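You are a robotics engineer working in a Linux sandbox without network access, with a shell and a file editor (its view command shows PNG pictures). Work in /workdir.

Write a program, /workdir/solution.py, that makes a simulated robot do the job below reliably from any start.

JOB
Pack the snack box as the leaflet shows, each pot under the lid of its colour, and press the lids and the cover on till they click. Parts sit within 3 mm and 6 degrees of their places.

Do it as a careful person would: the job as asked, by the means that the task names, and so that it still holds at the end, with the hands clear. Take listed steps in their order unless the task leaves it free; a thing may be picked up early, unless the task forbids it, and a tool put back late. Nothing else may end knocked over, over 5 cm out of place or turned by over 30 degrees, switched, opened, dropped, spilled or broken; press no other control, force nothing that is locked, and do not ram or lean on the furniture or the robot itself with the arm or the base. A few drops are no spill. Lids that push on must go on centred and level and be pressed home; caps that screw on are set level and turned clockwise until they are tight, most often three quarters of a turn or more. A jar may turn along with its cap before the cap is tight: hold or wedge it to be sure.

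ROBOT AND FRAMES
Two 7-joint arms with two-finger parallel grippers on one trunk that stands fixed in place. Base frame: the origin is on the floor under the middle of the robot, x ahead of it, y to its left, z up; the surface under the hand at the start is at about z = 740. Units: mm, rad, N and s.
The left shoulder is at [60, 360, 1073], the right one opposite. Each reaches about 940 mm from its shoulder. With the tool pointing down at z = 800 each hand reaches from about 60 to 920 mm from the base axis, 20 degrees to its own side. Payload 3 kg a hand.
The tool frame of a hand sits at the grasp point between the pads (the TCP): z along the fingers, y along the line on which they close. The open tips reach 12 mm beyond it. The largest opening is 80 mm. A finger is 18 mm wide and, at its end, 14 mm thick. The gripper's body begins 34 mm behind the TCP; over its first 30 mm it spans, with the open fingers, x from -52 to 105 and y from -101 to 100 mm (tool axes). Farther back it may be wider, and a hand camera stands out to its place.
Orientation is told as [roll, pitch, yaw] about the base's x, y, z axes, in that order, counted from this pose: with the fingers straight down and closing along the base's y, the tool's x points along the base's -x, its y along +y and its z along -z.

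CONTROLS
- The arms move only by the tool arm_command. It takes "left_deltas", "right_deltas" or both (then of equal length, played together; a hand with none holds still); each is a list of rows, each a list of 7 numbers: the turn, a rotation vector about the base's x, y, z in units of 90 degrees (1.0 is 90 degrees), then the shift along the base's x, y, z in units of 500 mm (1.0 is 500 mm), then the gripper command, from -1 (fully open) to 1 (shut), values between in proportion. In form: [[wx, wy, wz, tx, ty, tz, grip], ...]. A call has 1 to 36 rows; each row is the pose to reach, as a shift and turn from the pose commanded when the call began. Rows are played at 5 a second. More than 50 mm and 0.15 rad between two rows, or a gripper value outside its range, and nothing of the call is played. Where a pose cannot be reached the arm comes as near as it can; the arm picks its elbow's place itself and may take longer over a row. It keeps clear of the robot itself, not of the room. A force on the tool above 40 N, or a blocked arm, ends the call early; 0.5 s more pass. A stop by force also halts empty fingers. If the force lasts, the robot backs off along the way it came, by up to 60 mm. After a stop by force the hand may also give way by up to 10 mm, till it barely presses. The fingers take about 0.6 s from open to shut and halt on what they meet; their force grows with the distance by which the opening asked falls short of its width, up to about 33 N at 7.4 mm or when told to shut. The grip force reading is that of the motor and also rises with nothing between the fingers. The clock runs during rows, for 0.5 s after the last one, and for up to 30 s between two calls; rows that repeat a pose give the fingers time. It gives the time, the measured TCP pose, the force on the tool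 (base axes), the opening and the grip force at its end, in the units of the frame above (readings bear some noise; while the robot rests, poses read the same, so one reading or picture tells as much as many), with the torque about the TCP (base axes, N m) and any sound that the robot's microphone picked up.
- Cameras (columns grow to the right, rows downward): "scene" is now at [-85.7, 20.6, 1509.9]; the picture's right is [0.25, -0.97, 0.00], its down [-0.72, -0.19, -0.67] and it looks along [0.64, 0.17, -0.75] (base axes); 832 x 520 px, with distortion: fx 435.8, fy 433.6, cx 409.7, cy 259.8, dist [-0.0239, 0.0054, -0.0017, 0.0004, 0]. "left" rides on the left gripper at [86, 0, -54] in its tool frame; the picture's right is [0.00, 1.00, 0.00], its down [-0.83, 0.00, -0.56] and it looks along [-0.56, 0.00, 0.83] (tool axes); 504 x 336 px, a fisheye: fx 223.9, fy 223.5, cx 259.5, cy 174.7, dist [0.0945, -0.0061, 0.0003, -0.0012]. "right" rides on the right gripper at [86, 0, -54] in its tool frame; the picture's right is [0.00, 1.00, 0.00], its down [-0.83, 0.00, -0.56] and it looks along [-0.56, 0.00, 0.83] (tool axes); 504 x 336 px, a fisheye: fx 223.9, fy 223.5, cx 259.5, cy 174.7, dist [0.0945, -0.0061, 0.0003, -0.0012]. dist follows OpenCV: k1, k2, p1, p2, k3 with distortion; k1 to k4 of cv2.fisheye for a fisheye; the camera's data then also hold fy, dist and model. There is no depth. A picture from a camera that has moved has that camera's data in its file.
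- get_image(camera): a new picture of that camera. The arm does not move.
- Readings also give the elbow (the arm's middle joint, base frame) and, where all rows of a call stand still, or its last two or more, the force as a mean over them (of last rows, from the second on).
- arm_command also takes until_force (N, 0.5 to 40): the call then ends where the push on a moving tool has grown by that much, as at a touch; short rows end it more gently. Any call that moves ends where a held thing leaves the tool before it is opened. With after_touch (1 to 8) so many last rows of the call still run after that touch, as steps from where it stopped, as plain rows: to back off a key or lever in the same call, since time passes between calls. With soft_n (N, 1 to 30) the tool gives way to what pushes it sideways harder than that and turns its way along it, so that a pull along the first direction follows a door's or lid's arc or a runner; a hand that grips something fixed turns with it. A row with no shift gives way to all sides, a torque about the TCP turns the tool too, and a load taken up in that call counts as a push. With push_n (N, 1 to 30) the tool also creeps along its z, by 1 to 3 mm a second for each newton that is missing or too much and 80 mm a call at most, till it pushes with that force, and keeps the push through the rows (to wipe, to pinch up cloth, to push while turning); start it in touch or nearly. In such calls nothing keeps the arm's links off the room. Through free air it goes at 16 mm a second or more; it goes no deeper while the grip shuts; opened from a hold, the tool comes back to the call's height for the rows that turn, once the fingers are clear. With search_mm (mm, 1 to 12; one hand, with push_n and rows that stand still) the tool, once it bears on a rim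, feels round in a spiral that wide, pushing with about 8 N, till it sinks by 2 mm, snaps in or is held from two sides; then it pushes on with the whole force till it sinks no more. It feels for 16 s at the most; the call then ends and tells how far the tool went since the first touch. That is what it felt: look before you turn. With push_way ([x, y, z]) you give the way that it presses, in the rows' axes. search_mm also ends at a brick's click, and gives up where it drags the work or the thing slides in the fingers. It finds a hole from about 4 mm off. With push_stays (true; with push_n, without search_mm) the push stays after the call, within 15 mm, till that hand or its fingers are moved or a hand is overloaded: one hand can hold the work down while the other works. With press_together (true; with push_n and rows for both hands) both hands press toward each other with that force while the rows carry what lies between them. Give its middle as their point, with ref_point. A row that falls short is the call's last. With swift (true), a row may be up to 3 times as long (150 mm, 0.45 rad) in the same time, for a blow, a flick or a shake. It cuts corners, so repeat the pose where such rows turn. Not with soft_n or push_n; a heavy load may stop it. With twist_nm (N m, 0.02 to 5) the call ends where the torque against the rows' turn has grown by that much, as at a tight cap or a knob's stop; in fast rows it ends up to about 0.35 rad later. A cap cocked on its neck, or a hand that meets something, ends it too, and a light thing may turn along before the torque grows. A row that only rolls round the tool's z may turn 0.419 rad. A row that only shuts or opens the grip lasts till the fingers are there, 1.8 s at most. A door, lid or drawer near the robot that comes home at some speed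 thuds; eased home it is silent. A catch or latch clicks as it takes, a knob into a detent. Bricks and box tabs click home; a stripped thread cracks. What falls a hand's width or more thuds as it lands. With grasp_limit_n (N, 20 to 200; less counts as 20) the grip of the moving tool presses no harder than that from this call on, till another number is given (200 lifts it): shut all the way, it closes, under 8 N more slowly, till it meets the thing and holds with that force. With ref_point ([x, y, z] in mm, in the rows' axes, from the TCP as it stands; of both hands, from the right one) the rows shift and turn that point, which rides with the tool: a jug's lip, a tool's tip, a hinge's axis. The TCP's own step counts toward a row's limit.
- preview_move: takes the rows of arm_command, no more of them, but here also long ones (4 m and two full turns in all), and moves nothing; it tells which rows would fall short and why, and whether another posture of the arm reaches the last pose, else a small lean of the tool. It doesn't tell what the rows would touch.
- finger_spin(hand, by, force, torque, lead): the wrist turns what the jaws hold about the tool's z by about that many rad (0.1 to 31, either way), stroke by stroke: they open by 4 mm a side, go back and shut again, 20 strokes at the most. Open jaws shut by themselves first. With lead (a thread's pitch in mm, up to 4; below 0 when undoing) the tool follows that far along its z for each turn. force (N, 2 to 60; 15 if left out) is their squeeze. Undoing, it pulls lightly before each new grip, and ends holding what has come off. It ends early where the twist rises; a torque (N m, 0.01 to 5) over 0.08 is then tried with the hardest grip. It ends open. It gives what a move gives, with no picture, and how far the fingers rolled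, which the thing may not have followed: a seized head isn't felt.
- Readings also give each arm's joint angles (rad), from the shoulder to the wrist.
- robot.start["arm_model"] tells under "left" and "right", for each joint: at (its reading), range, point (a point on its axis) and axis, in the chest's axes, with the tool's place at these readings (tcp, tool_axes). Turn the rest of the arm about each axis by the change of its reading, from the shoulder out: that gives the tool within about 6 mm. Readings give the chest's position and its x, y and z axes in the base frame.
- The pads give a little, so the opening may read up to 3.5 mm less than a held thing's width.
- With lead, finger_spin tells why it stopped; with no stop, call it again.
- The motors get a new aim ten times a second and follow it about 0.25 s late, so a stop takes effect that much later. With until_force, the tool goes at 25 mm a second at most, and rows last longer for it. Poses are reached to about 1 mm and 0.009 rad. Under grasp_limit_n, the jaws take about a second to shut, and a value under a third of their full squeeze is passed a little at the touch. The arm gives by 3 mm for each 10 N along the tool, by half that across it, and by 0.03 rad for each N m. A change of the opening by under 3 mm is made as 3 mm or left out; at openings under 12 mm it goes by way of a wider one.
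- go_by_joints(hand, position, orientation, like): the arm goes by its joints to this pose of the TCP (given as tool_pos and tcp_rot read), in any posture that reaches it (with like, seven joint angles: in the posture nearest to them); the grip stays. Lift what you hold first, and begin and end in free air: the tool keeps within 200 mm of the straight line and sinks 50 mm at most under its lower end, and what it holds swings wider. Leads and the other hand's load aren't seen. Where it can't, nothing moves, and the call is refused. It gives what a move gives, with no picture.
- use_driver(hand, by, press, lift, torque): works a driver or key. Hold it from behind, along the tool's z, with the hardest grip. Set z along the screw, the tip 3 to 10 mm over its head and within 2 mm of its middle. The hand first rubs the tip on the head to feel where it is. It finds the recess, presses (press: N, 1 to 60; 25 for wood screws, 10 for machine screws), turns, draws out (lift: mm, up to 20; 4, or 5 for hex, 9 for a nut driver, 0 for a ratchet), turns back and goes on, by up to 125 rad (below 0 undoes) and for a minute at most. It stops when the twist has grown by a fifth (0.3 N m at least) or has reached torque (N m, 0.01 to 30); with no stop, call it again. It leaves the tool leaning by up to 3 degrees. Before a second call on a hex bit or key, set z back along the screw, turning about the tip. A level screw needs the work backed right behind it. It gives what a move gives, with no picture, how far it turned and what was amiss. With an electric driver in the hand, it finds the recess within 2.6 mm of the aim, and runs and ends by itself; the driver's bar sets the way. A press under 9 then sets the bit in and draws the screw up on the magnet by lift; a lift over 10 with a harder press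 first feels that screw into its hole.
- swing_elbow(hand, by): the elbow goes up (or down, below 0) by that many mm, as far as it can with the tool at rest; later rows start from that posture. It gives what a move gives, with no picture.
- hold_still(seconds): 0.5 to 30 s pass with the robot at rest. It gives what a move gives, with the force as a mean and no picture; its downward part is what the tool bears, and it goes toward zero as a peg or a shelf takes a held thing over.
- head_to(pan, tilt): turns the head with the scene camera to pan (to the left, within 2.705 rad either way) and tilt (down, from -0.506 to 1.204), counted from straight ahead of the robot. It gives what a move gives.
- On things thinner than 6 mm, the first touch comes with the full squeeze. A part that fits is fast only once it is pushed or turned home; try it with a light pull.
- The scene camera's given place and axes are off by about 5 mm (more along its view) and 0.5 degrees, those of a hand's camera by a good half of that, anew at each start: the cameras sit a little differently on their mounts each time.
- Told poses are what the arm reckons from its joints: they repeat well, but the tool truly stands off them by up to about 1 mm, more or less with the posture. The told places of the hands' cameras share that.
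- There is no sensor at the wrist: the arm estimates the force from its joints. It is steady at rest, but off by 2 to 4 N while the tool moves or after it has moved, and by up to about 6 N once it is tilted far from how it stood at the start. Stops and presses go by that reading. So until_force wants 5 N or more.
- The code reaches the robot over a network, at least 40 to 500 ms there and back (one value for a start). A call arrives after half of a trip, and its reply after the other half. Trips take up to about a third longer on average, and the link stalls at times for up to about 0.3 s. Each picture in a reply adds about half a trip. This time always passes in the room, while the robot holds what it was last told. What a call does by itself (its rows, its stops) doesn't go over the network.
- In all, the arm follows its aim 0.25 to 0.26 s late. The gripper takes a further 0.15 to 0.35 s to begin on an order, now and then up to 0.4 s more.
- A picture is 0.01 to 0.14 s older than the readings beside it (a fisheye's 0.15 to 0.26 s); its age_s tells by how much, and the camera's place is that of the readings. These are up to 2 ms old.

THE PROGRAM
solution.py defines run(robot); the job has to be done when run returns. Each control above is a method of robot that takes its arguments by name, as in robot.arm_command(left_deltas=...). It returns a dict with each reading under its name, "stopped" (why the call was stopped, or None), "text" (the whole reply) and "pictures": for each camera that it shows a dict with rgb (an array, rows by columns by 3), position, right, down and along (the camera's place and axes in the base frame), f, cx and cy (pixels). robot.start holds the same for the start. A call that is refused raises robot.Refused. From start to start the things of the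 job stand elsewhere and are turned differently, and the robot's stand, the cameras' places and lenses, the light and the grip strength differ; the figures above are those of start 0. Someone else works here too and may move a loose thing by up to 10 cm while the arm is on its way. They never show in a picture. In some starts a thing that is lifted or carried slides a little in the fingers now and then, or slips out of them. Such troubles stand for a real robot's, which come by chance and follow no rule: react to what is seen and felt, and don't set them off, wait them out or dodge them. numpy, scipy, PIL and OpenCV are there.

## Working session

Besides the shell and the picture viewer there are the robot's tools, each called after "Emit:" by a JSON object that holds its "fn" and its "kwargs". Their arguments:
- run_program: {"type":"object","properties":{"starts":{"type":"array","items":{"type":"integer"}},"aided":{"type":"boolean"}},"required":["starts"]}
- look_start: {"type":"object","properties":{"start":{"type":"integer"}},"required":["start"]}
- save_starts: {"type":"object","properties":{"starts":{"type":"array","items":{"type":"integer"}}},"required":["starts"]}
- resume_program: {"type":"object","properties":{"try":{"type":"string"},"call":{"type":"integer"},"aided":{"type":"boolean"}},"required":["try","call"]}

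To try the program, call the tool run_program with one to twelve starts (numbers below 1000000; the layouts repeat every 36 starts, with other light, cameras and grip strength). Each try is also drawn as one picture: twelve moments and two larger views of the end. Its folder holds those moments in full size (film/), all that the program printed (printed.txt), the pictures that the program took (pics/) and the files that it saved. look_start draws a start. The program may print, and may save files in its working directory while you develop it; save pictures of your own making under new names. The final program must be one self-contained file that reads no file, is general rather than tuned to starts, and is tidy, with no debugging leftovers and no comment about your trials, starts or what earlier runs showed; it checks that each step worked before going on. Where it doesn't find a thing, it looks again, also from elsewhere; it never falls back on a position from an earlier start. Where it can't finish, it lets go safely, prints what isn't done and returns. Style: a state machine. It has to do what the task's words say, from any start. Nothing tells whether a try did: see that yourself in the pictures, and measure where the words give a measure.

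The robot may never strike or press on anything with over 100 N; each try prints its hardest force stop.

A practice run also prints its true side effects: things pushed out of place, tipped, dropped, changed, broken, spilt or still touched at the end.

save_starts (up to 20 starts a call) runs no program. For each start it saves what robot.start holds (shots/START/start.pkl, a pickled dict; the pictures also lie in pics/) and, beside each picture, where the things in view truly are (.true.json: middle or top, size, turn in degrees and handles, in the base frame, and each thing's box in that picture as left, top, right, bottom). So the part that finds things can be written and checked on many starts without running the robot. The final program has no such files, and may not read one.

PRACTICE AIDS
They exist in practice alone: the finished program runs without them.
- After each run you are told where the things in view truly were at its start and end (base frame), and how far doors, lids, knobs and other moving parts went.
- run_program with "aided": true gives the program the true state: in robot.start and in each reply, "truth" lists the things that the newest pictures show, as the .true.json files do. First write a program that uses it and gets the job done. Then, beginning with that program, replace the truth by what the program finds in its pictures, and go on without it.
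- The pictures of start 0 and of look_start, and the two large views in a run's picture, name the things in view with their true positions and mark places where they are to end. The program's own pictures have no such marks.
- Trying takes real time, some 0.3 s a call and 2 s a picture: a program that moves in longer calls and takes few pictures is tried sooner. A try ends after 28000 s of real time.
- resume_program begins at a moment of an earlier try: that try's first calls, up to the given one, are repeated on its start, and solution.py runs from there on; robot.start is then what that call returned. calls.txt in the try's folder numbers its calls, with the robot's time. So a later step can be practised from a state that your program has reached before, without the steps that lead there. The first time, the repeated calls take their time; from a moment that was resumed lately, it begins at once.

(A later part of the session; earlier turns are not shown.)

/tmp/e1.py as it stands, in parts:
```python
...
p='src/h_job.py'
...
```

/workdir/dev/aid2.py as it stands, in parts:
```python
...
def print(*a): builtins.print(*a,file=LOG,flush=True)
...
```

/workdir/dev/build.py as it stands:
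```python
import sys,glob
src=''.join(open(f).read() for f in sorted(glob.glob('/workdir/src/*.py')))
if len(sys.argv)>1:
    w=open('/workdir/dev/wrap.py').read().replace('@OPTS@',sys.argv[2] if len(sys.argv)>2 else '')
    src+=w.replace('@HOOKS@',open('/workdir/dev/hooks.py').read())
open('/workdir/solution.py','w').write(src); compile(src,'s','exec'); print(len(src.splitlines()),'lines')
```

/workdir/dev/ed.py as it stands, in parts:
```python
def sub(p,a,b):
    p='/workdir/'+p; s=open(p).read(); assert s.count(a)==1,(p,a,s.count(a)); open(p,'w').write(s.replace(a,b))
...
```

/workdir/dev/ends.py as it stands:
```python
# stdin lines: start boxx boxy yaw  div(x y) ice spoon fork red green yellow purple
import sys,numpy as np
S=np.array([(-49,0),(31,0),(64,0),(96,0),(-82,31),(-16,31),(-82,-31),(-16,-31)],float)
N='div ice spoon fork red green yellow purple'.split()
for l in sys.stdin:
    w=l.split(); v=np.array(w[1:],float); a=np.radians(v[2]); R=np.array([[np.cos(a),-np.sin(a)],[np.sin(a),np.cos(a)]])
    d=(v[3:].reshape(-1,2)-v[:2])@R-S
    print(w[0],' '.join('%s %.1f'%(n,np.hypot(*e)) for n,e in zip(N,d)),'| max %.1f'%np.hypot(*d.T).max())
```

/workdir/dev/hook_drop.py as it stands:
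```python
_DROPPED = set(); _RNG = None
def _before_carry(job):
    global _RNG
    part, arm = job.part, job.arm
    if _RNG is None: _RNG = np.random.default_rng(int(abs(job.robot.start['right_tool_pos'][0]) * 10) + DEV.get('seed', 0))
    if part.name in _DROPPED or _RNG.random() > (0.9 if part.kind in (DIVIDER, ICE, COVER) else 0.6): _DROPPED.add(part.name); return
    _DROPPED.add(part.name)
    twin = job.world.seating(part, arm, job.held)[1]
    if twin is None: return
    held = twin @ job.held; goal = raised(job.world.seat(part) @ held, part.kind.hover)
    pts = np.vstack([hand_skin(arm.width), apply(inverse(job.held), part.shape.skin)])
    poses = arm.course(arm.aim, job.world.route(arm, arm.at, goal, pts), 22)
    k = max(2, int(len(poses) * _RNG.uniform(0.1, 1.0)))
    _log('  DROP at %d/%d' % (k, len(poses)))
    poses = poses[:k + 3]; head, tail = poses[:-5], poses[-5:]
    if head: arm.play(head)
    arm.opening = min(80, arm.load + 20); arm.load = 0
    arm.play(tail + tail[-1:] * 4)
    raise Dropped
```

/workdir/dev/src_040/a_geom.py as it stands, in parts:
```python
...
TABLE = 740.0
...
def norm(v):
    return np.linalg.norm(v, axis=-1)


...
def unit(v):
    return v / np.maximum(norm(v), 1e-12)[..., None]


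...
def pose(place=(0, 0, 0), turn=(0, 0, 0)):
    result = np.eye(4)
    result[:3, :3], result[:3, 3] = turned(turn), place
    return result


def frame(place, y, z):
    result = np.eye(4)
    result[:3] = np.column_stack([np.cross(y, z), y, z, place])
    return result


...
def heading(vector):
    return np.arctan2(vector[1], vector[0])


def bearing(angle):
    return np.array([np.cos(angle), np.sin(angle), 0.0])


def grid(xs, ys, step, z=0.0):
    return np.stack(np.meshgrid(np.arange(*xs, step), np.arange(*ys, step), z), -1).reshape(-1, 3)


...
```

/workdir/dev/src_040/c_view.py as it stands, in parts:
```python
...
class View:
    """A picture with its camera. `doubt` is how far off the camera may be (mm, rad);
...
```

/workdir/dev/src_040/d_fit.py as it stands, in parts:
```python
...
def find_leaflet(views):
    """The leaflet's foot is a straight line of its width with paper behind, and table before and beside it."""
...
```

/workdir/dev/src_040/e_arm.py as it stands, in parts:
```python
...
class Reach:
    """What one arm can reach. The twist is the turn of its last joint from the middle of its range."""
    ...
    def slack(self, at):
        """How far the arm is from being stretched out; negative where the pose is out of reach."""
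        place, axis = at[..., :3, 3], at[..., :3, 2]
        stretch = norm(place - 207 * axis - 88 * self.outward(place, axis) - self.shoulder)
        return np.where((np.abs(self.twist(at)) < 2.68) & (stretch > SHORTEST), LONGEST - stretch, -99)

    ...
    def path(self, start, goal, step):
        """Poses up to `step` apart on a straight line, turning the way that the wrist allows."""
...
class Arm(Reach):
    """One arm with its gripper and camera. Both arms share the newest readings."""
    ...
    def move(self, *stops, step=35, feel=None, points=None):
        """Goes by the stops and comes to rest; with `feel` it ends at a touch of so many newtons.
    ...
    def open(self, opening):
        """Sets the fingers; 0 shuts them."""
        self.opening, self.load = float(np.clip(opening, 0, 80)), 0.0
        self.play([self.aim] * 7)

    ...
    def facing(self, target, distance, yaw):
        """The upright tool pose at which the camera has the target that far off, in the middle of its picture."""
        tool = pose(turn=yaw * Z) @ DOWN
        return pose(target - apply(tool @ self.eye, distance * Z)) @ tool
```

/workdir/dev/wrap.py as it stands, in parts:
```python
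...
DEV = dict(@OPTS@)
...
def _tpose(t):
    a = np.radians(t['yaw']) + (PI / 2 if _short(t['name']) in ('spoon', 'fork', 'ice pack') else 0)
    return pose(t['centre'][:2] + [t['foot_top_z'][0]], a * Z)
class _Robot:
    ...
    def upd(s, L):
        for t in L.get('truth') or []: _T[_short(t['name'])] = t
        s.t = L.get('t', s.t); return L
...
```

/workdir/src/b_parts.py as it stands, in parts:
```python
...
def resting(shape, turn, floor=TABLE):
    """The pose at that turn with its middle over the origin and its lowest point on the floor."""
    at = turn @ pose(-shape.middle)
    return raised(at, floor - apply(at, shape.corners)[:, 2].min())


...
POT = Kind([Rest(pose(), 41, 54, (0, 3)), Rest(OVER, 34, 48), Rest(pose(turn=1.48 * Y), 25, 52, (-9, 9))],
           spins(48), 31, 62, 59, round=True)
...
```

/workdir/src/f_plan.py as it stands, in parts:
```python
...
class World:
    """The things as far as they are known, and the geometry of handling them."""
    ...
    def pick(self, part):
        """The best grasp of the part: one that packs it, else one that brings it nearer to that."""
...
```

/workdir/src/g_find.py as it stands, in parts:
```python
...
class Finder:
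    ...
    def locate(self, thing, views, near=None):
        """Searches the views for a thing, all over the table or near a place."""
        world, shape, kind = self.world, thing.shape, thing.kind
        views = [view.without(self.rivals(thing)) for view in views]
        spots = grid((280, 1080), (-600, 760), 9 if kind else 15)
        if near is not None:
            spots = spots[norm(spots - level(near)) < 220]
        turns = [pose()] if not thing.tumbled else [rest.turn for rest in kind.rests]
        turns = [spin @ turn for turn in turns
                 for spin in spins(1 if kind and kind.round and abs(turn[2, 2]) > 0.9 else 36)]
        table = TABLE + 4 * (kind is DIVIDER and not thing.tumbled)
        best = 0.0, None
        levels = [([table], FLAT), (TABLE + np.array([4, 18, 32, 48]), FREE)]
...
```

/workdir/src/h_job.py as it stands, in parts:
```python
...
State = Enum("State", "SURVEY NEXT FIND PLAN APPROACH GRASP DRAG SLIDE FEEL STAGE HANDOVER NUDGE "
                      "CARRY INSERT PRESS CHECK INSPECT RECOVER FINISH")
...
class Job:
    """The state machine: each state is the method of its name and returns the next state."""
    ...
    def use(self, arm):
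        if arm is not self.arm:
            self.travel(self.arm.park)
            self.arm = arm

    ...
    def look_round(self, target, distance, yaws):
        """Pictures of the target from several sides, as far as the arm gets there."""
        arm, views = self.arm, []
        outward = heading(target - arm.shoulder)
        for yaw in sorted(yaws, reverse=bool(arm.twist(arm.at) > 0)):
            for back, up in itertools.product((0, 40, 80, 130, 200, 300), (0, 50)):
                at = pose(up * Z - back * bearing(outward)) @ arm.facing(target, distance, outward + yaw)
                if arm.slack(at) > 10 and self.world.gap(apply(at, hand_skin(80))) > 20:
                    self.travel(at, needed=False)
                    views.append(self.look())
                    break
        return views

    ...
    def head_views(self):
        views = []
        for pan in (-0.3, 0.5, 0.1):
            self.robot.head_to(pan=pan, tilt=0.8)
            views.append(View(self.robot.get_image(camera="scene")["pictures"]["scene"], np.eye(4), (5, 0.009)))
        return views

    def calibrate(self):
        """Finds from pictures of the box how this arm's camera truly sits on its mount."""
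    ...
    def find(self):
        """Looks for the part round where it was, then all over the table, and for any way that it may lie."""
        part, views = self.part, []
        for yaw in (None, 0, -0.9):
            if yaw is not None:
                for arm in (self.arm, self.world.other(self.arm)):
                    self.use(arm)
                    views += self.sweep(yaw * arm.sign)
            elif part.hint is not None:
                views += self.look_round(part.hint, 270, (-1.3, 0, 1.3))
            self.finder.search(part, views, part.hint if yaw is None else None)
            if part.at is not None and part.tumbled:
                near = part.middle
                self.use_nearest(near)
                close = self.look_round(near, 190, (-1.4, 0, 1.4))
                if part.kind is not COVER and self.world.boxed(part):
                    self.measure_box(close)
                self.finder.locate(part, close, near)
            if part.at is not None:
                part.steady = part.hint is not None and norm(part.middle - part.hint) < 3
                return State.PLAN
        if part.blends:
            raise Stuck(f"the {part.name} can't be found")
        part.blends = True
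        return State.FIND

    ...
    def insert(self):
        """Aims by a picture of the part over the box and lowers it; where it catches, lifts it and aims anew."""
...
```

```bash
cd /workdir; cat > dev/t51.py <<'E'
import sys,json,glob,pickle; sys.path.insert(0,'/workdir')
exec(''.join(open(f).read() for f in sorted(glob.glob('/workdir/src/*.py'))))
eye=frame((86,0,-54),unit(np.array([-0.83,0,-0.56])),unit(np.array([-0.56,0,0.83])))
R={s:Reach(s) for s in('left','right')}
for a in R.values(): a.eye=eye
def poses(arm,target,distance,yaws,backs):
    out=[]; outward=heading(target-arm.shoulder)
    for yaw in yaws:
        for back,up in itertools.product(backs,(0,50)):
            at=pose(up*Z-back*bearing(outward))@Arm.facing(arm,target,distance,outward+yaw)
            if arm.slack(at)>10: out.append((back,up)); break
    return out
t=np.array([295,-170,766.])
for s in R: print(s,poses(R[s],t,190,(-1.4,0,1.4),(0,40,80,130,200,300)),poses(R[s],t,190,(-1.4,0,1.4),(0,40,-40,80,-80,130,-130,200,300)))
w=World(list(R.values())); w.box.at=pose((500,263,TABLE),np.radians(115)*Z)
P={p.name:p for p in w.parts}; p=P['purple pot']; p.tumbled=True
for x in (250,270,295,330,370):
  row=[]
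  for y in (-480,-360,-260,-170,-60,60,200,360,480):
    t=np.array([x,y,766.]); arm=min(R.values(),key=lambda a:norm(a.shoulder-t))
    n0=len(poses(arm,t,190,(-1.4,0,1.4),(0,40,80,130,200,300))); n1=len(poses(arm,t,190,(-1.4,0,1.4),(0,40,-40,80,-80,130,-130,200,300)))
    p.at=pose((x,y,0),0.65*Z)@resting(p.shape,POT.rests[-1].turn); k=w.pick(p)
    row.append('%d/%d %s'%(n0,n1,k and k.arm.side[0]+k.aim.name[:4]+'%.0f'%k.cost))
  print(x,' | '.join(row))
print([ (r.turn[:3,2].round(2),r.width,r.pads,r.alongs) for r in POT.rests])
E
python3 dev/t51.py; sed -n '/^class Rest/,$p' src/b_parts.py | head -120
```

```text
left [(0, 0), (0, 0), (0, 0)] [(0, 0), (0, 0), (0, 0)]
right [] [(-40, 0), (-40, 0), (-40, 0)]
250 0/3 None | 0/2 lPASS28 | 0/3 lPASS27 | 0/3 lPASS27 | 3/3 rPASS26 | 3/3 rPASS26 | 0/3 rPASS26 | 0/2 rPASS27 | 0/3 rPASS31
270 0/3 None | 0/3 lPASS28 | 0/3 lPASS27 | 0/3 lPASS27 | 3/3 rPASS25 | 3/3 rPASS26 | 0/3 rPASS26 | 0/3 rPASS27 | 0/3 rPASS32
295 0/3 rPASS31 | 0/3 lPASS29 | 0/3 lPASS28 | 0/3 lPASS27 | 3/3 rPASS25 | 3/3 rPASS26 | 0/3 rPASS26 | 0/3 rPASS27 | 0/3 rPASS32
330 0/3 rPASS28 | 0/3 lPASS28 | 0/3 lPASS28 | 2/3 lPASS27 | 3/3 rPASS25 | 3/3 rPASS26 | 0/3 rPASS26 | 0/3 rPASS27 | 0/3 lPASS32
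370 3/3 rPASS26 | 0/3 rPASS28 | 2/3 lPASS28 | 3/3 rPASS25 | 3/3 rPASS25 | 3/3 rPASS26 | 3/3 lPASS26 | 0/3 rPASS29 | 3/3 lPASS27
[(array([0., 0., 1.]), 54, 41, (0, 3)), (array([ 0., -0., -1.]), 48, 34, (0,)), (array([1.  , 0.  , 0.09]), 52, 25, (-9, 9))]
class Rest:
    """A way in which a part can lie, its long axis along x, and how it is gripped then."""
    turn: np.ndarray
    pads: float             # height of the middle of the pads
    width: float            # between the pads
    alongs: tuple = (0,)    # where along x it may be gripped, best first
    cost: float = 0


@dataclass(eq=False)
class Kind:
    """How a sort of part is handled. Its long axis is its x, and upright it stands on z = 0."""
    rests: list             # upright first
    twins: list             # turns that leave it the same
    entry: float            # how far above its seat it comes to the mouth
    hover: float            # how far above its seat the aim is taken
    release: float          # the opening that lets go of it in the box
    round: bool = False
    clicks: bool = False
    spares: tuple = ()      # further grips, for when the usual ones can't be got at


def bar_rests(upright, on_side, alongs):
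    return [Rest(pose(turn=quarters * PI / 2 * X), *grip, alongs)
            for quarters, grip in ((0, upright), (1, on_side), (3, on_side), (2, upright))]


OVER = pose(turn=PI * X)
HALF_TURNS = spins(2) + [raised(spin @ OVER, 46.1) for spin in spins(2)]
DIVIDER = Kind(bar_rests((23, 4), (4, 30), (0, 16, -16, 34, -34, 48, -48)), spins(2), 31, 45, 12)
ICE = Kind(bar_rests((39, 22.5), (14, 46), (0, 20, -20, 42, -42))[:2], HALF_TURNS, 27, 45, 30)
BY_HEAD = tuple(Rest(turn, 11.5, 22.5, (36, 42), 25) for turn in (pose(), OVER))
SPOON = Kind(bar_rests((11.5, 14), (13, 12), (-16, -24, -6, -34, -46, 8)), spins(1), 8, 40, 17.5, spares=BY_HEAD)
FORK = replace(SPOON, rests=SPOON.rests[:2], spares=BY_HEAD[:1], twins=[pose(), raised(OVER, 12)])      # has no back
CUTLERY = SPOON, FORK
POT = Kind([Rest(pose(), 41, 54, (0, 3)), Rest(OVER, 34, 48), Rest(pose(turn=1.48 * Y), 25, 52, (-9, 9))],
           spins(48), 31, 62, 59, round=True)
LID = Kind([Rest(pose(), 10.5, 55.5, (0, 3)), Rest(OVER, 10.5, 55.5)], spins(48), 9, 50, 61, round=True, clicks=True)
COVER = Kind([Rest(pose(), 66, 18)], spins(2), 36, 50, 40, clicks=True)


@dataclass(eq=False)
class Thing:
    name: str
    shape: Shape
    kind: Kind = None
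    seat: np.ndarray = None         # its place in the frame of the box
    base: "Thing" = None            # the part that it fits onto
    at: np.ndarray = None           # where it is, if that is known
    packed: bool = False
    clicked: bool = False
    tumbled: bool = False           # it may lie any way up
    unsure: bool = False            # pictures can't tell which way up
    blends: bool = False            # it may lie on a thing of its own colour
    steady: bool = False            # it was sought, and found just where it had been
    hint: np.ndarray = None         # where it was last, once it is lost
    last: np.ndarray = None         # and how it lay then
    tries: int = 0
    checks: int = 0                 # how often it has been measured on its seat
    leeway: float = 0               # a misfit that can't be bettered
    bumps: list = field(default_factory=list)       # tool poses short of which the fingers landed on something

    @property
    def middle(self):
        return apply(self.at, self.shape.middle)

    def solids(self):
        return [] if self.at is None else [(solid, self.at) for solid in self.shape.bulk]


def packing_list():
    """The parts in the order of the leaflet."""
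    across = PI / 2 * Z
    bowl = lathe((1, 9.1), (0.85, 6.4), (0.4, 3.7)) * (19.9, 11.4, 1) + (36.3, 0, 0)
    tines = [block((34, 56.8), (y - 2.3, y + 2.3), (4.6, 7.6), 0.8) for y in (-8.6, 0, 8.6)]
    white = Thing("white divider", divider_shape("white", 63.5, (0, 15)), DIVIDER, pose((-49, 0, 4)))
    parts = [
        white,
        Thing("yellow divider", divider_shape("yellow", 59.5, (15, 30)), DIVIDER, pose((-49, 0, 4), across), white),
        Thing("ice pack", Shape("blue", [block(span(58.5), span(11.3), (0, 46.1), 5.5)]), ICE,
              pose((31, 0, 4), across)),
        Thing("spoon", cutlery_shape("green", bowl), SPOON, pose((64, 0, 28), across)),
        Thing("fork", cutlery_shape("orange", block((22, 38), span(10.9), (4.6, 7.6), 1), *tines), FORK,
              pose((96, -0.4, 28), across)),
    ]
    cells = {"red": (-82, 31), "green": (-16, 31), "yellow": (-82, -31), "purple": (-16, -31)}
    cup = [lathe((21, 0), (23, 2), (25.6, 36)), lathe((27, 35), (27, 36.4), (23.5, 44))]
    disc = [lathe((27.6, 0), (27.6, 9.3), (26.8, 10.2))]
    pots = [Thing(f"{colour} pot", Shape(colour, cup), POT, pose((*cell, 4))) for colour, cell in cells.items()]
    lids = [Thing(f"{pot.shape.colour} lid", Shape(pot.shape.colour, disc), LID, raised(pot.seat, 37), pot)
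            for pot in pots]
    return parts + pots + lids + [Thing("cover", cover_shape(), COVER, pose((0, 0, 18)))]


def leaflet_shape():
    """The leaflet's board, leaning back toward its x."""
    return Shape("white", [apply(pose(turn=0.43 * Y), block((0, 5), span(215), (0, 310)))])


def drainer_shape():
    ribs = [block(span(50), sorted((16 * side, 28 * side)), (0, 13)) for side in (-1, 1)]
    return Shape("white", [block(span(50), span(35), (0, 13))], ribs + [block(span(50), span(35), (0, 4))])
```

```bash
cd /workdir; python3 - <<'E'
exec(open('/workdir/dev/ed.py').read())
sub('src/h_job.py','itertools.product((0, 40, 80, 130, 200, 300), (0, 50))','itertools.product((0, 40, -40, 80, -80, 130, -130, 200, 300), (0, 50))')
sub('src/h_job.py','self.finder.locate(part, close, near)','self.finder.locate(part, close or views, near)')
sub('src/g_find.py','spots = grid((280, 1080), (-600, 760), 9 if kind else 15)','spots = grid((235 if thing.tumbled else 280, 1080), (-600, 760), 9 if kind else 15)')
E
awk 'length>120{print FILENAME": "FNR}' src/*.py; python3 dev/build.py dev; cat dev/sum.py | head -40
```

```text
2129 lines
import sys,glob,re,os
for d in sorted(sum((glob.glob(f'/workdir/runs/{a}*') for a in sys.argv[1:]),[])):
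    out=[];cur=None
    for l in open(d+'/log.txt'):
        w=l.split()
        if l[0]!=' ' and w and w[0].isupper() and '#' in l:
            name=''.join(x[0] for x in w[1:-3]) if len(w)>5 else w[1][:3]
            if name!=cur: out.append('\n  '+name+':'); cur=name
            if w[0] not in('NEXT','APPROACH','PLAN','CARRY','GRASP','CHECK'): out.append('see' if w[0]=='INSPECT' else w[0][:3].lower())
        elif l.startswith('  pick'): out.append(w[1][:2]+w[2][0]+(w[4] if w[4]!='lean0' else ''))
        elif l.startswith('  DROP'): out.append('DROP')
        elif l.startswith('  UNWIND'): out.append('unw')
        elif l.startswith('  LOW'): out.append('%.0f'%float(w[1]))
        elif l.startswith('  RESULT'): out.append(('' if 'True' in l else 'BAD ')+w[w.index('misfit')+1])
        elif l.startswith('  INSPECT'):
            if 'False' in l: out.append(l.strip())
        elif l.startswith('    #'):
            if 'snap' in l: out.append('snap@'+re.search(r'F \[\S+ \S+ (\S+)\]',l).group(1))
            if 'STOP' in l and 'changed b' not in l: out.append('SLIP' if 'held thing left' in l else 'STOP'+w[0]+'('+l.split('STOP')[1][8:32].strip()+')')
            for k in ('fall short','crack'):
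                if k in l: out.append(k.upper()+w[0])
        elif l.startswith('   locate') and (cur!='wd' or 'False' in l): out.append('loc'+('+' if 'True' in l else '-')+(re.search(r'tilt (\S+)',l).group(1) if 'tumbled' in l and 'tilt' in l else ''))
        elif l.startswith(('   REF','Trace','real')) or 'Error' in l: out.append(l.strip()[:100])
    T=' '.join(out).split('\n'); keep=[t[:420] for t in T if os.environ.get('ALL') or not re.fullmatch(r'  \w+: (sur )?(see )?(unw )?(ST[lr]\S* -?[01] sta -?[01] fin loc\+ )?PA[lr]\S* (unw )?-?[01] (unw )?ins ((\d+ )?-?\d ){1,2}(pre \d snap\S+ )?(unw )?0\.\d+ ',t)]
    print(d.split('/')[-1],'\n'.join(keep))
```

Emit:
{"fn": "run_program", "kwargs": {"starts": [153], "aided": true}}

```text
start 153: the program ran to its end; ended at 1130 s after 477 calls; force stops 0; side effects: none; picture: runs/044_start153/film.png
truly, at the start (base frame, mm): teal snack box middle [495.0, 262.0, 757.0], turned 116.0 degrees; white divider middle [693.0, 129.0, 759.0], turned -97.0 degrees; yellow divider middle [737.0, 124.0, 759.0], turned -97.0 degrees; ice pack middle [734.0, 334.0, 763.0], turned -69.0 degrees; green toddler spoon middle [881.0, 438.0, 746.0], turned -16.0 degrees; orange toddler fork middle [788.0, 546.0, 746.0], turned 6.0 degrees; red snack pot middle [575.0, -28.0, 762.0], turned 101.0 degrees; green snack pot middle [451.0, 19.0, 762.0], turned 175.0 degrees; yellow snack pot middle [580.0, 71.0, 762.0], turned -92.0 degrees; purple snack pot middle [561.0, -308.0, 762.0], turned -102.0 degrees; red pot lid middle [794.0, -275.0, 745.0], turned -63.0 degrees; green pot lid middle [692.0, -227.0, 745.0], turned 78.0 degrees; yellow pot lid middle [734.0, -31.0, 745.0], turned -126.0 degrees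; purple pot lid middle [553.0, -119.0, 745.0], turned -86.0 degrees; snack box cover middle [598.0, 562.0, 776.0], turned -173.0 degrees; small drainer middle [715.0, 126.0, 746.0], turned -97.0 degrees
truly, at the end (base frame, mm): teal snack box middle [497.0, 265.0, 757.0], turned 116.0 degrees; white divider middle [518.0, 220.0, 759.0], turned -64.0 degrees; yellow divider middle [517.0, 220.0, 759.0], turned -154.0 degrees; ice pack middle [485.0, 293.0, 767.0], turned -64.0 degrees; green toddler spoon middle [469.0, 322.0, 774.0], turned 116.0 degrees; orange toddler fork middle [455.0, 351.0, 774.0], turned 116.0 degrees; red snack pot middle [504.0, 177.0, 766.0], turned 106.0 degrees; green snack pot middle [475.0, 236.0, 766.0], turned -61.0 degrees; yellow snack pot middle [560.0, 204.0, 766.0], turned -35.0 degrees; purple snack pot middle [533.0, 262.0, 766.0], turned 3.0 degrees; red pot lid middle [504.0, 177.0, 786.0], turned -46.0 degrees; green pot lid middle [475.0, 236.0, 786.0], turned 95.0 degrees; yellow pot lid middle [560.0, 204.0, 786.0], turned -122.0 degrees; purple pot lid middle [533.0, 262.0, 786.0], turned -23.0 degrees; snack box cover middle [497.0, 265.0, 795.0], turned 116.0 degrees
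The box is packed and closed.
```

```bash
cd /workdir; python3 dev/sum.py 044; grep -n "purple pot" runs/044_start153/log.txt | grep -v fit | cut -c1-150 | head -40
```

```text
044_start153 
  yd: PAl -0 ins 30 14 0 -0 0.18 
  gp: PAl -0 SLIP rec fin loc+85/86 loc+85/86 see unw PAl -0 han unw sta -0 fin loc+ PAl -0 SLIP rec fin loc+0/0 loc+0/0 see PAl 0 ins 1 0.37 
  Non: fin real 898 cpu 33
33:   locate purple pot True  [0.88 0.89 0.89 0.87] err [2.7 -0.7 0.1] tilt 0/0 0s
490:PLAN purple pot left #307 t732
493:APPROACH purple pot right #308 t738
496:GRASP purple pot right #310 t742
504:CARRY purple pot right #316 t754
506:INSERT purple pot right #317 t762
516:CHECK purple pot right #322 t776
523:NEXT purple pot right #326 t782
```

```bash
cd /workdir; cat > dev/hook_resume.py <<'E'
_ri0 = _Robot.__init__
def _ri(s, r):
    _ri0(s, r); st = dict(r.start); st['pictures'] = {}
    for c in ('scene', 'left', 'right'):
        L = s.upd(r.get_image(camera=c)); st['pictures'][c] = L['pictures'][c]
        st.update({k: v for k, v in L.items() if k != 'pictures'})
    s.start = st
_Robot.__init__ = _ri
def _survey(self):
    w = self.world
    views = [View(p, np.eye(4), (5, 0.009)) for p in self.robot.start["pictures"].values()]
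    for arm in self.arms: arm.open(80); arm.move(arm.park, step=30)
    views += self.head_views(); w.leaflet.at = find_leaflet(views)
    w.box.at = _tpose(_T['box'])
    for p in w.parts:
        if p.name in DEV['packed']: p.at, p.packed = w.box.at @ p.seat, True
        elif p.name != DEV['lost']: p.at = _tpose(_T[p.name])
        else: p.tumbled, p.hint = True, np.array(DEV['hint'], float)
    for arm in self.arms: self.use(arm); self.calibrate()
    self.pick = True
    return State.NEXT
Job.survey = _survey
E
cp dev/hook_resume.py dev/hooks.py; python3 dev/build.py dev "packed=['white divider','yellow divider','ice pack','spoon','fork','red pot','green pot','yellow pot'], lost='purple pot', hint=(505,-10,755)"
```

```text
2151 lines
```

Emit:
{"fn": "resume_program", "kwargs": {"try": "043_start153", "call": 301, "aided": true}}

```text
start 153: the program ran to its end; ended at 1404 s after 303 calls; force stops 0; side effects: none; picture: runs/045_start153/film.png
truly, at the start (base frame, mm): teal snack box middle [495.0, 262.0, 757.0], turned 116.0 degrees; white divider middle [693.0, 129.0, 759.0], turned -97.0 degrees; yellow divider middle [737.0, 124.0, 759.0], turned -97.0 degrees; ice pack middle [734.0, 334.0, 763.0], turned -69.0 degrees; green toddler spoon middle [881.0, 438.0, 746.0], turned -16.0 degrees; orange toddler fork middle [788.0, 546.0, 746.0], turned 6.0 degrees; red snack pot middle [575.0, -28.0, 762.0], turned 101.0 degrees; green snack pot middle [451.0, 19.0, 762.0], turned 175.0 degrees; yellow snack pot middle [580.0, 71.0, 762.0], turned -92.0 degrees; purple snack pot middle [561.0, -308.0, 762.0], turned -102.0 degrees; red pot lid middle [794.0, -275.0, 745.0], turned -63.0 degrees; green pot lid middle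 [692.0, -227.0, 745.0], turned 78.0 degrees; yellow pot lid middle [734.0, -31.0, 745.0], turned -126.0 degrees; purple pot lid middle [553.0, -119.0, 745.0], turned -86.0 degrees; snack box cover middle [598.0, 562.0, 776.0], turned -173.0 degrees; small drainer middle [715.0, 126.0, 746.0], turned -97.0 degrees
truly, at the end (base frame, mm): teal snack box middle [500.0, 263.0, 757.0], turned 115.0 degrees; white divider middle [522.0, 218.0, 759.0], turned -65.0 degrees; yellow divider middle [521.0, 218.0, 759.0], turned -155.0 degrees; ice pack middle [486.0, 291.0, 767.0], turned -65.0 degrees; green toddler spoon middle [474.0, 321.0, 774.0], turned 115.0 degrees; orange toddler fork middle [459.0, 350.0, 774.0], turned 116.0 degrees; red snack pot middle [507.0, 175.0, 766.0], turned 104.0 degrees; green snack pot middle [479.0, 233.0, 766.0], turned -173.0 degrees; yellow snack pot middle [563.0, 201.0, 766.0], turned -43.0 degrees; purple snack pot middle [536.0, 261.0, 766.0], turned 111.0 degrees; red pot lid middle [507.0, 175.0, 786.0], turned -43.0 degrees; green pot lid middle [479.0, 233.0, 786.0], turned 100.0 degrees; yellow pot lid middle [563.0, 201.0, 786.0], turned -125.0 degrees; purple pot lid middle [536.0, 261.0, 786.0], turned -27.0 degrees; snack box cover middle [500.0, 263.0, 795.0], turned 116.0 degrees
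The box is packed and closed.
```

```bash
cd /workdir; ALL=1 python3 dev/sum.py 045; echo "153 500 263 115 521 218 486 291 474 321 459 350 507 175 479 233 563 201 536 261" | python3 dev/ends.py
```

```text
045_start153 unw 
  wd: 
  pp: fin loc+85/86 loc+85/86 PAl -0 han sta -0 fin loc+ PAl -0 ins 0 0.18 
  rl: PAr -0 ins 2 pre 2 snap@18.4 unw BAD 0.55 PAllean1 -0 nud 0 0.13 
  gl: PAr -0 ins 2 pre 2 snap@14.4 BAD 0.58 PAllean1 0 nud 0 0.38 
  yl: PAr -0 ins 8 pre 2 snap@16.3 unw BAD 0.80 PAllean1 0 nud 0 0.34 
  pl: PAl 0 ins 2 pre 2 snap@19.9 0.17 
  cov: see PAl -0 ins 2 pre 2 snap@21.2 0.07 
  Non: fin real 635 cpu 19
153 div 0.7 ice 0.9 spoon 1.0 fork 0.4 red 0.7 green 2.4 yellow 0.8 purple 1.3 | max 2.4
```

```bash
cd /workdir; sed 's/(0.9 if part.kind in (DIVIDER, ICE, COVER) else 0.6)/0.35/' dev/hook_drop.py > dev/hooks.py; python3 dev/build.py dev "seed=7"
```

```text
2148 lines
```

Emit:
{"fn": "run_program", "kwargs": {"starts": [12,15,19,22,26,31], "aided": true}}

```text
start 12: the program ran to its end; ended at 1249 s after 588 calls; force stops 0; side effects: none; picture: runs/046_start12/film.png
truly, at the start (base frame, mm): teal snack box middle [512.0, 128.0, 757.0], turned 108.0 degrees; white divider middle [663.0, 24.0, 759.0], turned -102.0 degrees; yellow divider middle [706.0, 15.0, 759.0], turned -102.0 degrees; ice pack middle [747.0, 235.0, 763.0], turned -2.0 degrees; green toddler spoon middle [635.0, 448.0, 746.0], turned -24.0 degrees; orange toddler fork middle [824.0, 463.0, 746.0], turned 25.0 degrees; red snack pot middle [492.0, -56.0, 762.0], turned 103.0 degrees; green snack pot middle [753.0, -201.0, 762.0], turned 69.0 degrees; yellow snack pot middle [456.0, -144.0, 762.0], turned -141.0 degrees; purple snack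 pot middle [398.0, -253.0, 762.0], turned 120.0 degrees; red pot lid middle [706.0, -312.0, 745.0], turned -8.0 degrees; green pot lid middle [683.0, -116.0, 745.0], turned 2.0 degrees; yellow pot lid middle [885.0, -175.0, 745.0], turned 60.0 degrees; purple pot lid middle [561.0, -240.0, 745.0], turned 79.0 degrees; snack box cover middle [482.0, 425.0, 776.0], turned 75.0 degrees; small drainer middle [684.0, 20.0, 746.0], turned -102.0 degrees
truly, at the end (base frame, mm): teal snack box middle [513.0, 126.0, 757.0], turned 108.0 degrees; white divider middle [529.0, 79.0, 759.0], turned -72.0 degrees; yellow divider middle [529.0, 79.0, 759.0], turned -162.0 degrees; ice pack middle [504.0, 156.0, 767.0], turned 108.0 degrees; green toddler spoon middle [494.0, 187.0, 774.0], turned 108.0 degrees; orange toddler fork middle [482.0, 217.0, 774.0], turned 108.0 degrees; red snack pot middle [509.0, 38.0, 766.0], turned 99.0 degrees; green snack pot middle [489.0, 100.0, 766.0], turned 79.0 degrees; yellow snack pot middle [567.0, 56.0, 766.0], turned -153.0 degrees; purple snack pot middle [546.0, 121.0, 766.0], turned -155.0 degrees; red pot lid middle [509.0, 38.0, 786.0], turned 3.0 degrees; green pot lid middle [489.0, 100.0, 786.0], turned 39.0 degrees; yellow pot lid middle [567.0, 56.0, 786.0], turned 110.0 degrees; purple pot lid middle [546.0, 121.0, 786.0], turned 87.0 degrees; snack box cover middle [513.0, 126.0, 795.0], turned 108.0 degrees
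The box is packed and closed.

start 15: the program ran to its end; ended at 1091 s after 536 calls; force stops 0; side effects: none; picture: runs/046_start15/film.png
truly, at the start (base frame, mm): teal snack box middle [477.0, 80.0, 757.0], turned 6.0 degrees; white divider middle [692.0, 226.0, 759.0], turned -112.0 degrees; yellow divider middle [733.0, 210.0, 759.0], turned -112.0 degrees; ice pack middle [717.0, 325.0, 763.0], turned -97.0 degrees; green toddler spoon middle [808.0, 472.0, 746.0], turned 128.0 degrees; orange toddler fork middle [671.0, 439.0, 746.0], turned -143.0 degrees; red snack pot middle [696.0, -264.0, 762.0], turned 150.0 degrees; green snack pot middle [473.0, -66.0, 762.0], turned 97.0 degrees; yellow snack pot middle [678.0, -35.0, 762.0], turned 78.0 degrees; purple snack pot middle [388.0, -197.0, 762.0], turned -16.0 degrees; red pot lid middle [682.0, 65.0, 745.0], turned -119.0 degrees; green pot lid middle [541.0, -216.0, 745.0], turned 60.0 degrees; yellow pot lid middle [760.0, -373.0, 745.0], turned -1.0 degrees; purple pot lid middle [711.0, -168.0, 745.0], turned -123.0 degrees; snack box cover middle [503.0, 426.0, 776.0], turned 70.0 degrees; small drainer middle [713.0, 218.0, 746.0], turned -112.0 degrees
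truly, at the end (base frame, mm): teal snack box middle [478.0, 80.0, 757.0], turned 6.0 degrees; white divider middle [429.0, 75.0, 759.0], turned -174.0 degrees; yellow divider middle [429.0, 76.0, 759.0], turned -84.0 degrees; ice pack middle [509.0, 83.0, 767.0], turned -174.0 degrees; green toddler spoon middle [542.0, 86.0, 774.0], turned 6.0 degrees; orange toddler fork middle [574.0, 91.0, 774.0], turned 6.0 degrees; red snack pot middle [392.0, 103.0, 766.0], turned -176.0 degrees; green snack pot middle [458.0, 110.0, 766.0], turned 51.0 degrees; yellow snack pot middle [400.0, 41.0, 766.0], turned 83.0 degrees; purple snack pot middle [464.0, 48.0, 766.0], turned 8.0 degrees; red pot lid middle [392.0, 103.0, 786.0], turned 121.0 degrees; green pot lid middle [458.0, 110.0, 786.0], turned 148.0 degrees; yellow pot lid middle [400.0, 41.0, 786.0], turned 13.0 degrees; purple pot lid middle [464.0, 48.0, 786.0], turned -139.0 degrees; snack box cover middle [478.0, 80.0, 795.0], turned -174.0 degrees
The box is packed and closed.

start 19: the program ran to its end; ended at 1547 s after 658 calls; force stops 0; side effects: none; picture: runs/046_start19/film.png
truly, at the start (base frame, mm): teal snack box middle [534.0, 47.0, 757.0], turned 124.0 degrees; white divider middle [743.0, 20.0, 759.0], turned -78.0 degrees; yellow divider middle [786.0, 30.0, 759.0], turned -78.0 degrees; ice pack middle [743.0, 195.0, 763.0], turned 109.0 degrees; green toddler spoon middle [652.0, 327.0, 746.0], turned -3.0 degrees; orange toddler fork middle [862.0, 434.0, 746.0], turned -63.0 degrees; red snack pot middle [429.0, -237.0, 762.0], turned 71.0 degrees; green snack pot middle [456.0, -151.0, 762.0], turned 71.0 degrees; yellow snack pot middle [615.0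, -244.0, 762.0], turned 131.0 degrees; purple snack pot middle [717.0, -201.0, 762.0], turned -27.0 degrees; red pot lid middle [629.0, -430.0, 745.0], turned 132.0 degrees; green pot lid middle [726.0, -111.0, 745.0], turned 106.0 degrees; yellow pot lid middle [591.0, -147.0, 745.0], turned 34.0 degrees; purple pot lid middle [623.0, -334.0, 745.0], turned 1.0 degrees; snack box cover middle [462.0, 376.0, 776.0], turned -57.0 degrees; small drainer middle [764.0, 25.0, 746.0], turned -78.0 degrees
truly, at the end (base frame, mm): teal snack box middle [536.0, 43.0, 757.0], turned 125.0 degrees; white divider middle [564.0, 3.0, 759.0], turned -55.0 degrees; yellow divider middle [564.0, 3.0, 759.0], turned -145.0 degrees; ice pack middle [518.0, 69.0, 767.0], turned 125.0 degrees; green toddler spoon middle [500.0, 95.0, 774.0], turned 125.0 degrees; orange toddler fork middle [481.0, 123.0, 774.0], turned 125.0 degrees; red snack pot middle [557.0, -41.0, 766.0], turned 106.0 degrees; green snack pot middle [520.0, 13.0, 766.0], turned 91.0 degrees; yellow snack pot middle [607.0, -6.0, 766.0], turned 144.0 degrees; purple snack pot middle [573.0, 47.0, 766.0], turned -12.0 degrees; red pot lid middle [557.0, -41.0, 786.0], turned 167.0 degrees; green pot lid middle [520.0, 13.0, 786.0], turned 130.0 degrees; yellow pot lid middle [607.0, -6.0, 786.0], turned 47.0 degrees; purple pot lid middle [573.0, 47.0, 786.0], turned 44.0 degrees; snack box cover middle [536.0, 43.0, 795.0], turned -55.0 degrees
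The box is packed and closed.

start 22: the program ran to its end; ended at 1820 s after 719 calls; force stops 0; side effects: none; picture: runs/046_start22/film.png
truly, at the start (base frame, mm): teal snack box middle [448.0, 168.0, 757.0], turned 81.0 degrees; white divider middle [631.0, 270.0, 759.0], turned -76.0 degrees; yellow divider middle [674.0, 280.0, 759.0], turned -76.0 degrees; ice pack middle [702.0, 416.0, 763.0], turned 175.0 degrees; green toddler spoon middle [811.0, 419.0, 746.0], turned 1.0 degrees; orange toddler fork middle [769.0, 555.0, 746.0], turned -141.0 degrees; red snack pot middle [519.0, -25.0, 762.0], turned -4.0 degrees; green snack pot middle [522.0, -158.0, 762.0], turned 29.0 degrees; yellow snack pot middle [611.0, -31.0, 762.0], turned 92.0 degrees; purple snack pot middle [839.0, -186.0, 762.0], turned 110.0 degrees; red pot lid middle [754.0, 97.0, 745.0], turned 160.0 degrees; green pot lid middle [628.0, 77.0, 745.0], turned -139.0 degrees; yellow pot lid middle [743.0, -76.0, 745.0], turned -5.0 degrees; purple pot lid middle [579.0, -262.0, 745.0], turned -116.0 degrees; snack box cover middle [483.0, 483.0, 776.0], turned 94.0 degrees; small drainer middle [652.0, 275.0, 746.0], turned -76.0 degrees
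truly, at the end (base frame, mm): teal snack box middle [449.0, 168.0, 757.0], turned 81.0 degrees; white divider middle [441.0, 120.0, 759.0], turned -99.0 degrees; yellow divider middle [441.0, 120.0, 759.0], turned -9.0 degrees; ice pack middle [453.0, 199.0, 767.0], turned 81.0 degrees; green toddler spoon middle [459.0, 231.0, 774.0], turned 81.0 degrees; orange toddler fork middle [464.0, 263.0, 774.0], turned 81.0 degrees; red snack pot middle [405.0, 94.0, 766.0], turned 102.0 degrees; green snack pot middle [417.0, 158.0, 766.0], turned 35.0 degrees; yellow snack pot middle [466.0, 84.0, 766.0], turned 135.0 degrees; purple snack pot middle [476.0, 148.0, 766.0], turned -154.0 degrees; red pot lid middle [405.0, 94.0, 786.0], turned 166.0 degrees; green pot lid middle [418.0, 158.0, 788.0], turned 158.0 degrees; yellow pot lid middle [466.0, 84.0, 786.0], turned 102.0 degrees; purple pot lid middle [476.0, 148.0, 786.0], turned -50.0 degrees; snack box cover middle [449.0, 168.0, 795.0], turned -99.0 degrees; small drainer middle [652.0, 275.0, 746.0], turned -76.0 degrees
The box is packed and closed.

start 26: the program ran to its end; ended at 1821 s after 839 calls; force stops 0; side effects: none; picture: runs/046_start26/film.png
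truly, at the start (base frame, mm): teal snack box middle [591.0, 67.0, 757.0], turned -94.0 degrees; white divider middle [734.0, -2.0, 759.0], turned -67.0 degrees; yellow divider middle [774.0, 15.0, 759.0], turned -67.0 degrees; ice pack middle [748.0, 174.0, 763.0], turned -121.0 degrees; green toddler spoon middle [885.0, 361.0, 746.0], turned -136.0 degrees; orange toddler fork middle [762.0, 428.0, 746.0], turned 83.0 degrees; red snack pot middle [859.0, -281.0, 762.0], turned -113.0 degrees; green snack pot middle [648.0, -245.0, 762.0], turned 161.0 degrees; yellow snack pot middle [468.0, -121.0, 762.0], turned -114.0 degrees; purple snack pot middle [467.0, -9.0, 762.0], turned 1.0 degrees; red pot lid middle [485.0, -437.0, 745.0], turned -75.0 degrees; green pot lid middle [671.0, -156.0, 745.0], turned -100.0 degrees; yellow pot lid middle [765.0, -248.0, 745.0], turned 11.0 degrees; purple pot lid middle [530.0, -257.0, 745.0], turned 32.0 degrees; snack box cover middle [558.0, 377.0, 776.0], turned 57.0 degrees; small drainer middle [754.0, 7.0, 746.0], turned -67.0 degrees
truly, at the end (base frame, mm): teal snack box middle [592.0, 67.0, 757.0], turned -94.0 degrees; white divider middle [595.0, 116.0, 759.0], turned -93.0 degrees; yellow divider middle [595.0, 115.0, 759.0], turned 176.0 degrees; ice pack middle [591.0, 35.0, 767.0], turned -94.0 degrees; green toddler spoon middle [587.0, 3.0, 774.0], turned -93.0 degrees; orange toddler fork middle [586.0, -29.0, 774.0], turned -94.0 degrees; red snack pot middle [627.0, 147.0, 766.0], turned -89.0 degrees; green snack pot middle [625.0, 81.0, 766.0], turned 7.0 degrees; yellow snack pot middle [566.0, 149.0, 766.0], turned 107.0 degrees; purple snack pot middle [561.0, 87.0, 766.0], turned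 28.0 degrees; red pot lid middle [627.0, 147.0, 786.0], turned -66.0 degrees; green pot lid middle [625.0, 81.0, 786.0], turned 137.0 degrees; yellow pot lid middle [566.0, 149.0, 786.0], turned 90.0 degrees; purple pot lid middle [561.0, 87.0, 786.0], turned 114.0 degrees; snack box cover middle [592.0, 67.0, 795.0], turned 87.0 degrees
The box is packed and closed.

start 31: the program ran to its end; ended at 1430 s after 682 calls; force stops 1, the hardest at 40 N; side effects: none; picture: runs/046_start31/film.png
truly, at the start (base frame, mm): teal snack box middle [501.0, 220.0, 757.0], turned -172.0 degrees; white divider middle [688.0, 155.0, 759.0], turned -80.0 degrees; yellow divider middle [731.0, 163.0, 759.0], turned -80.0 degrees; ice pack middle [714.0, 343.0, 763.0], turned -163.0 degrees; green toddler spoon middle [649.0, 493.0, 746.0], turned -8.0 degrees; orange toddler fork middle [790.0, 353.0, 746.0], turned -160.0 degrees; red snack pot middle [538.0, 76.0, 762.0], turned 50.0 degrees; green snack pot middle [562.0, -10.0, 762.0], turned 171.0 degrees; yellow snack pot middle [747.0, -3.0, 762.0], turned -167.0 degrees; purple snack pot middle [599.0, -132.0, 762.0], turned -158.0 degrees; red pot lid middle [469.0, -145.0, 745.0], turned -126.0 degrees; green pot lid middle [764.0, -294.0, 745.0], turned 59.0 degrees; yellow pot lid middle [726.0, -157.0, 745.0], turned -86.0 degrees; purple pot lid middle [581.0, -241.0, 745.0], turned 180.0 degrees; snack box cover middle [491.0, 509.0, 776.0], turned 117.0 degrees; small drainer middle [709.0, 159.0, 746.0], turned -80.0 degrees
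truly, at the end (base frame, mm): teal snack box middle [505.0, 223.0, 757.0], turned -172.0 degrees; white divider middle [553.0, 229.0, 759.0], turned 8.0 degrees; yellow divider middle [553.0, 229.0, 759.0], turned -82.0 degrees; ice pack middle [474.0, 217.0, 767.0], turned -172.0 degrees; green toddler spoon middle [442.0, 214.0, 774.0], turned -172.0 degrees; orange toddler fork middle [409.0, 209.0, 774.0], turned 8.0 degrees; red snack pot middle [590.0, 202.0, 766.0], turned 71.0 degrees; green snack pot middle [524.0, 194.0, 766.0], turned -104.0 degrees; yellow snack pot middle [583.0, 264.0, 766.0], turned -36.0 degrees; purple snack pot middle [517.0, 255.0, 766.0], turned -100.0 degrees; red pot lid middle [590.0, 202.0, 786.0], turned -141.0 degrees; green pot lid middle [524.0, 194.0, 786.0], turned 157.0 degrees; yellow pot lid middle [583.0, 264.0, 786.0], turned -50.0 degrees; purple pot lid middle [517.0, 255.0, 786.0], turned 165.0 degrees; snack box cover middle [505.0, 223.0, 795.0], turned -172.0 degrees
The box is packed and closed.
```

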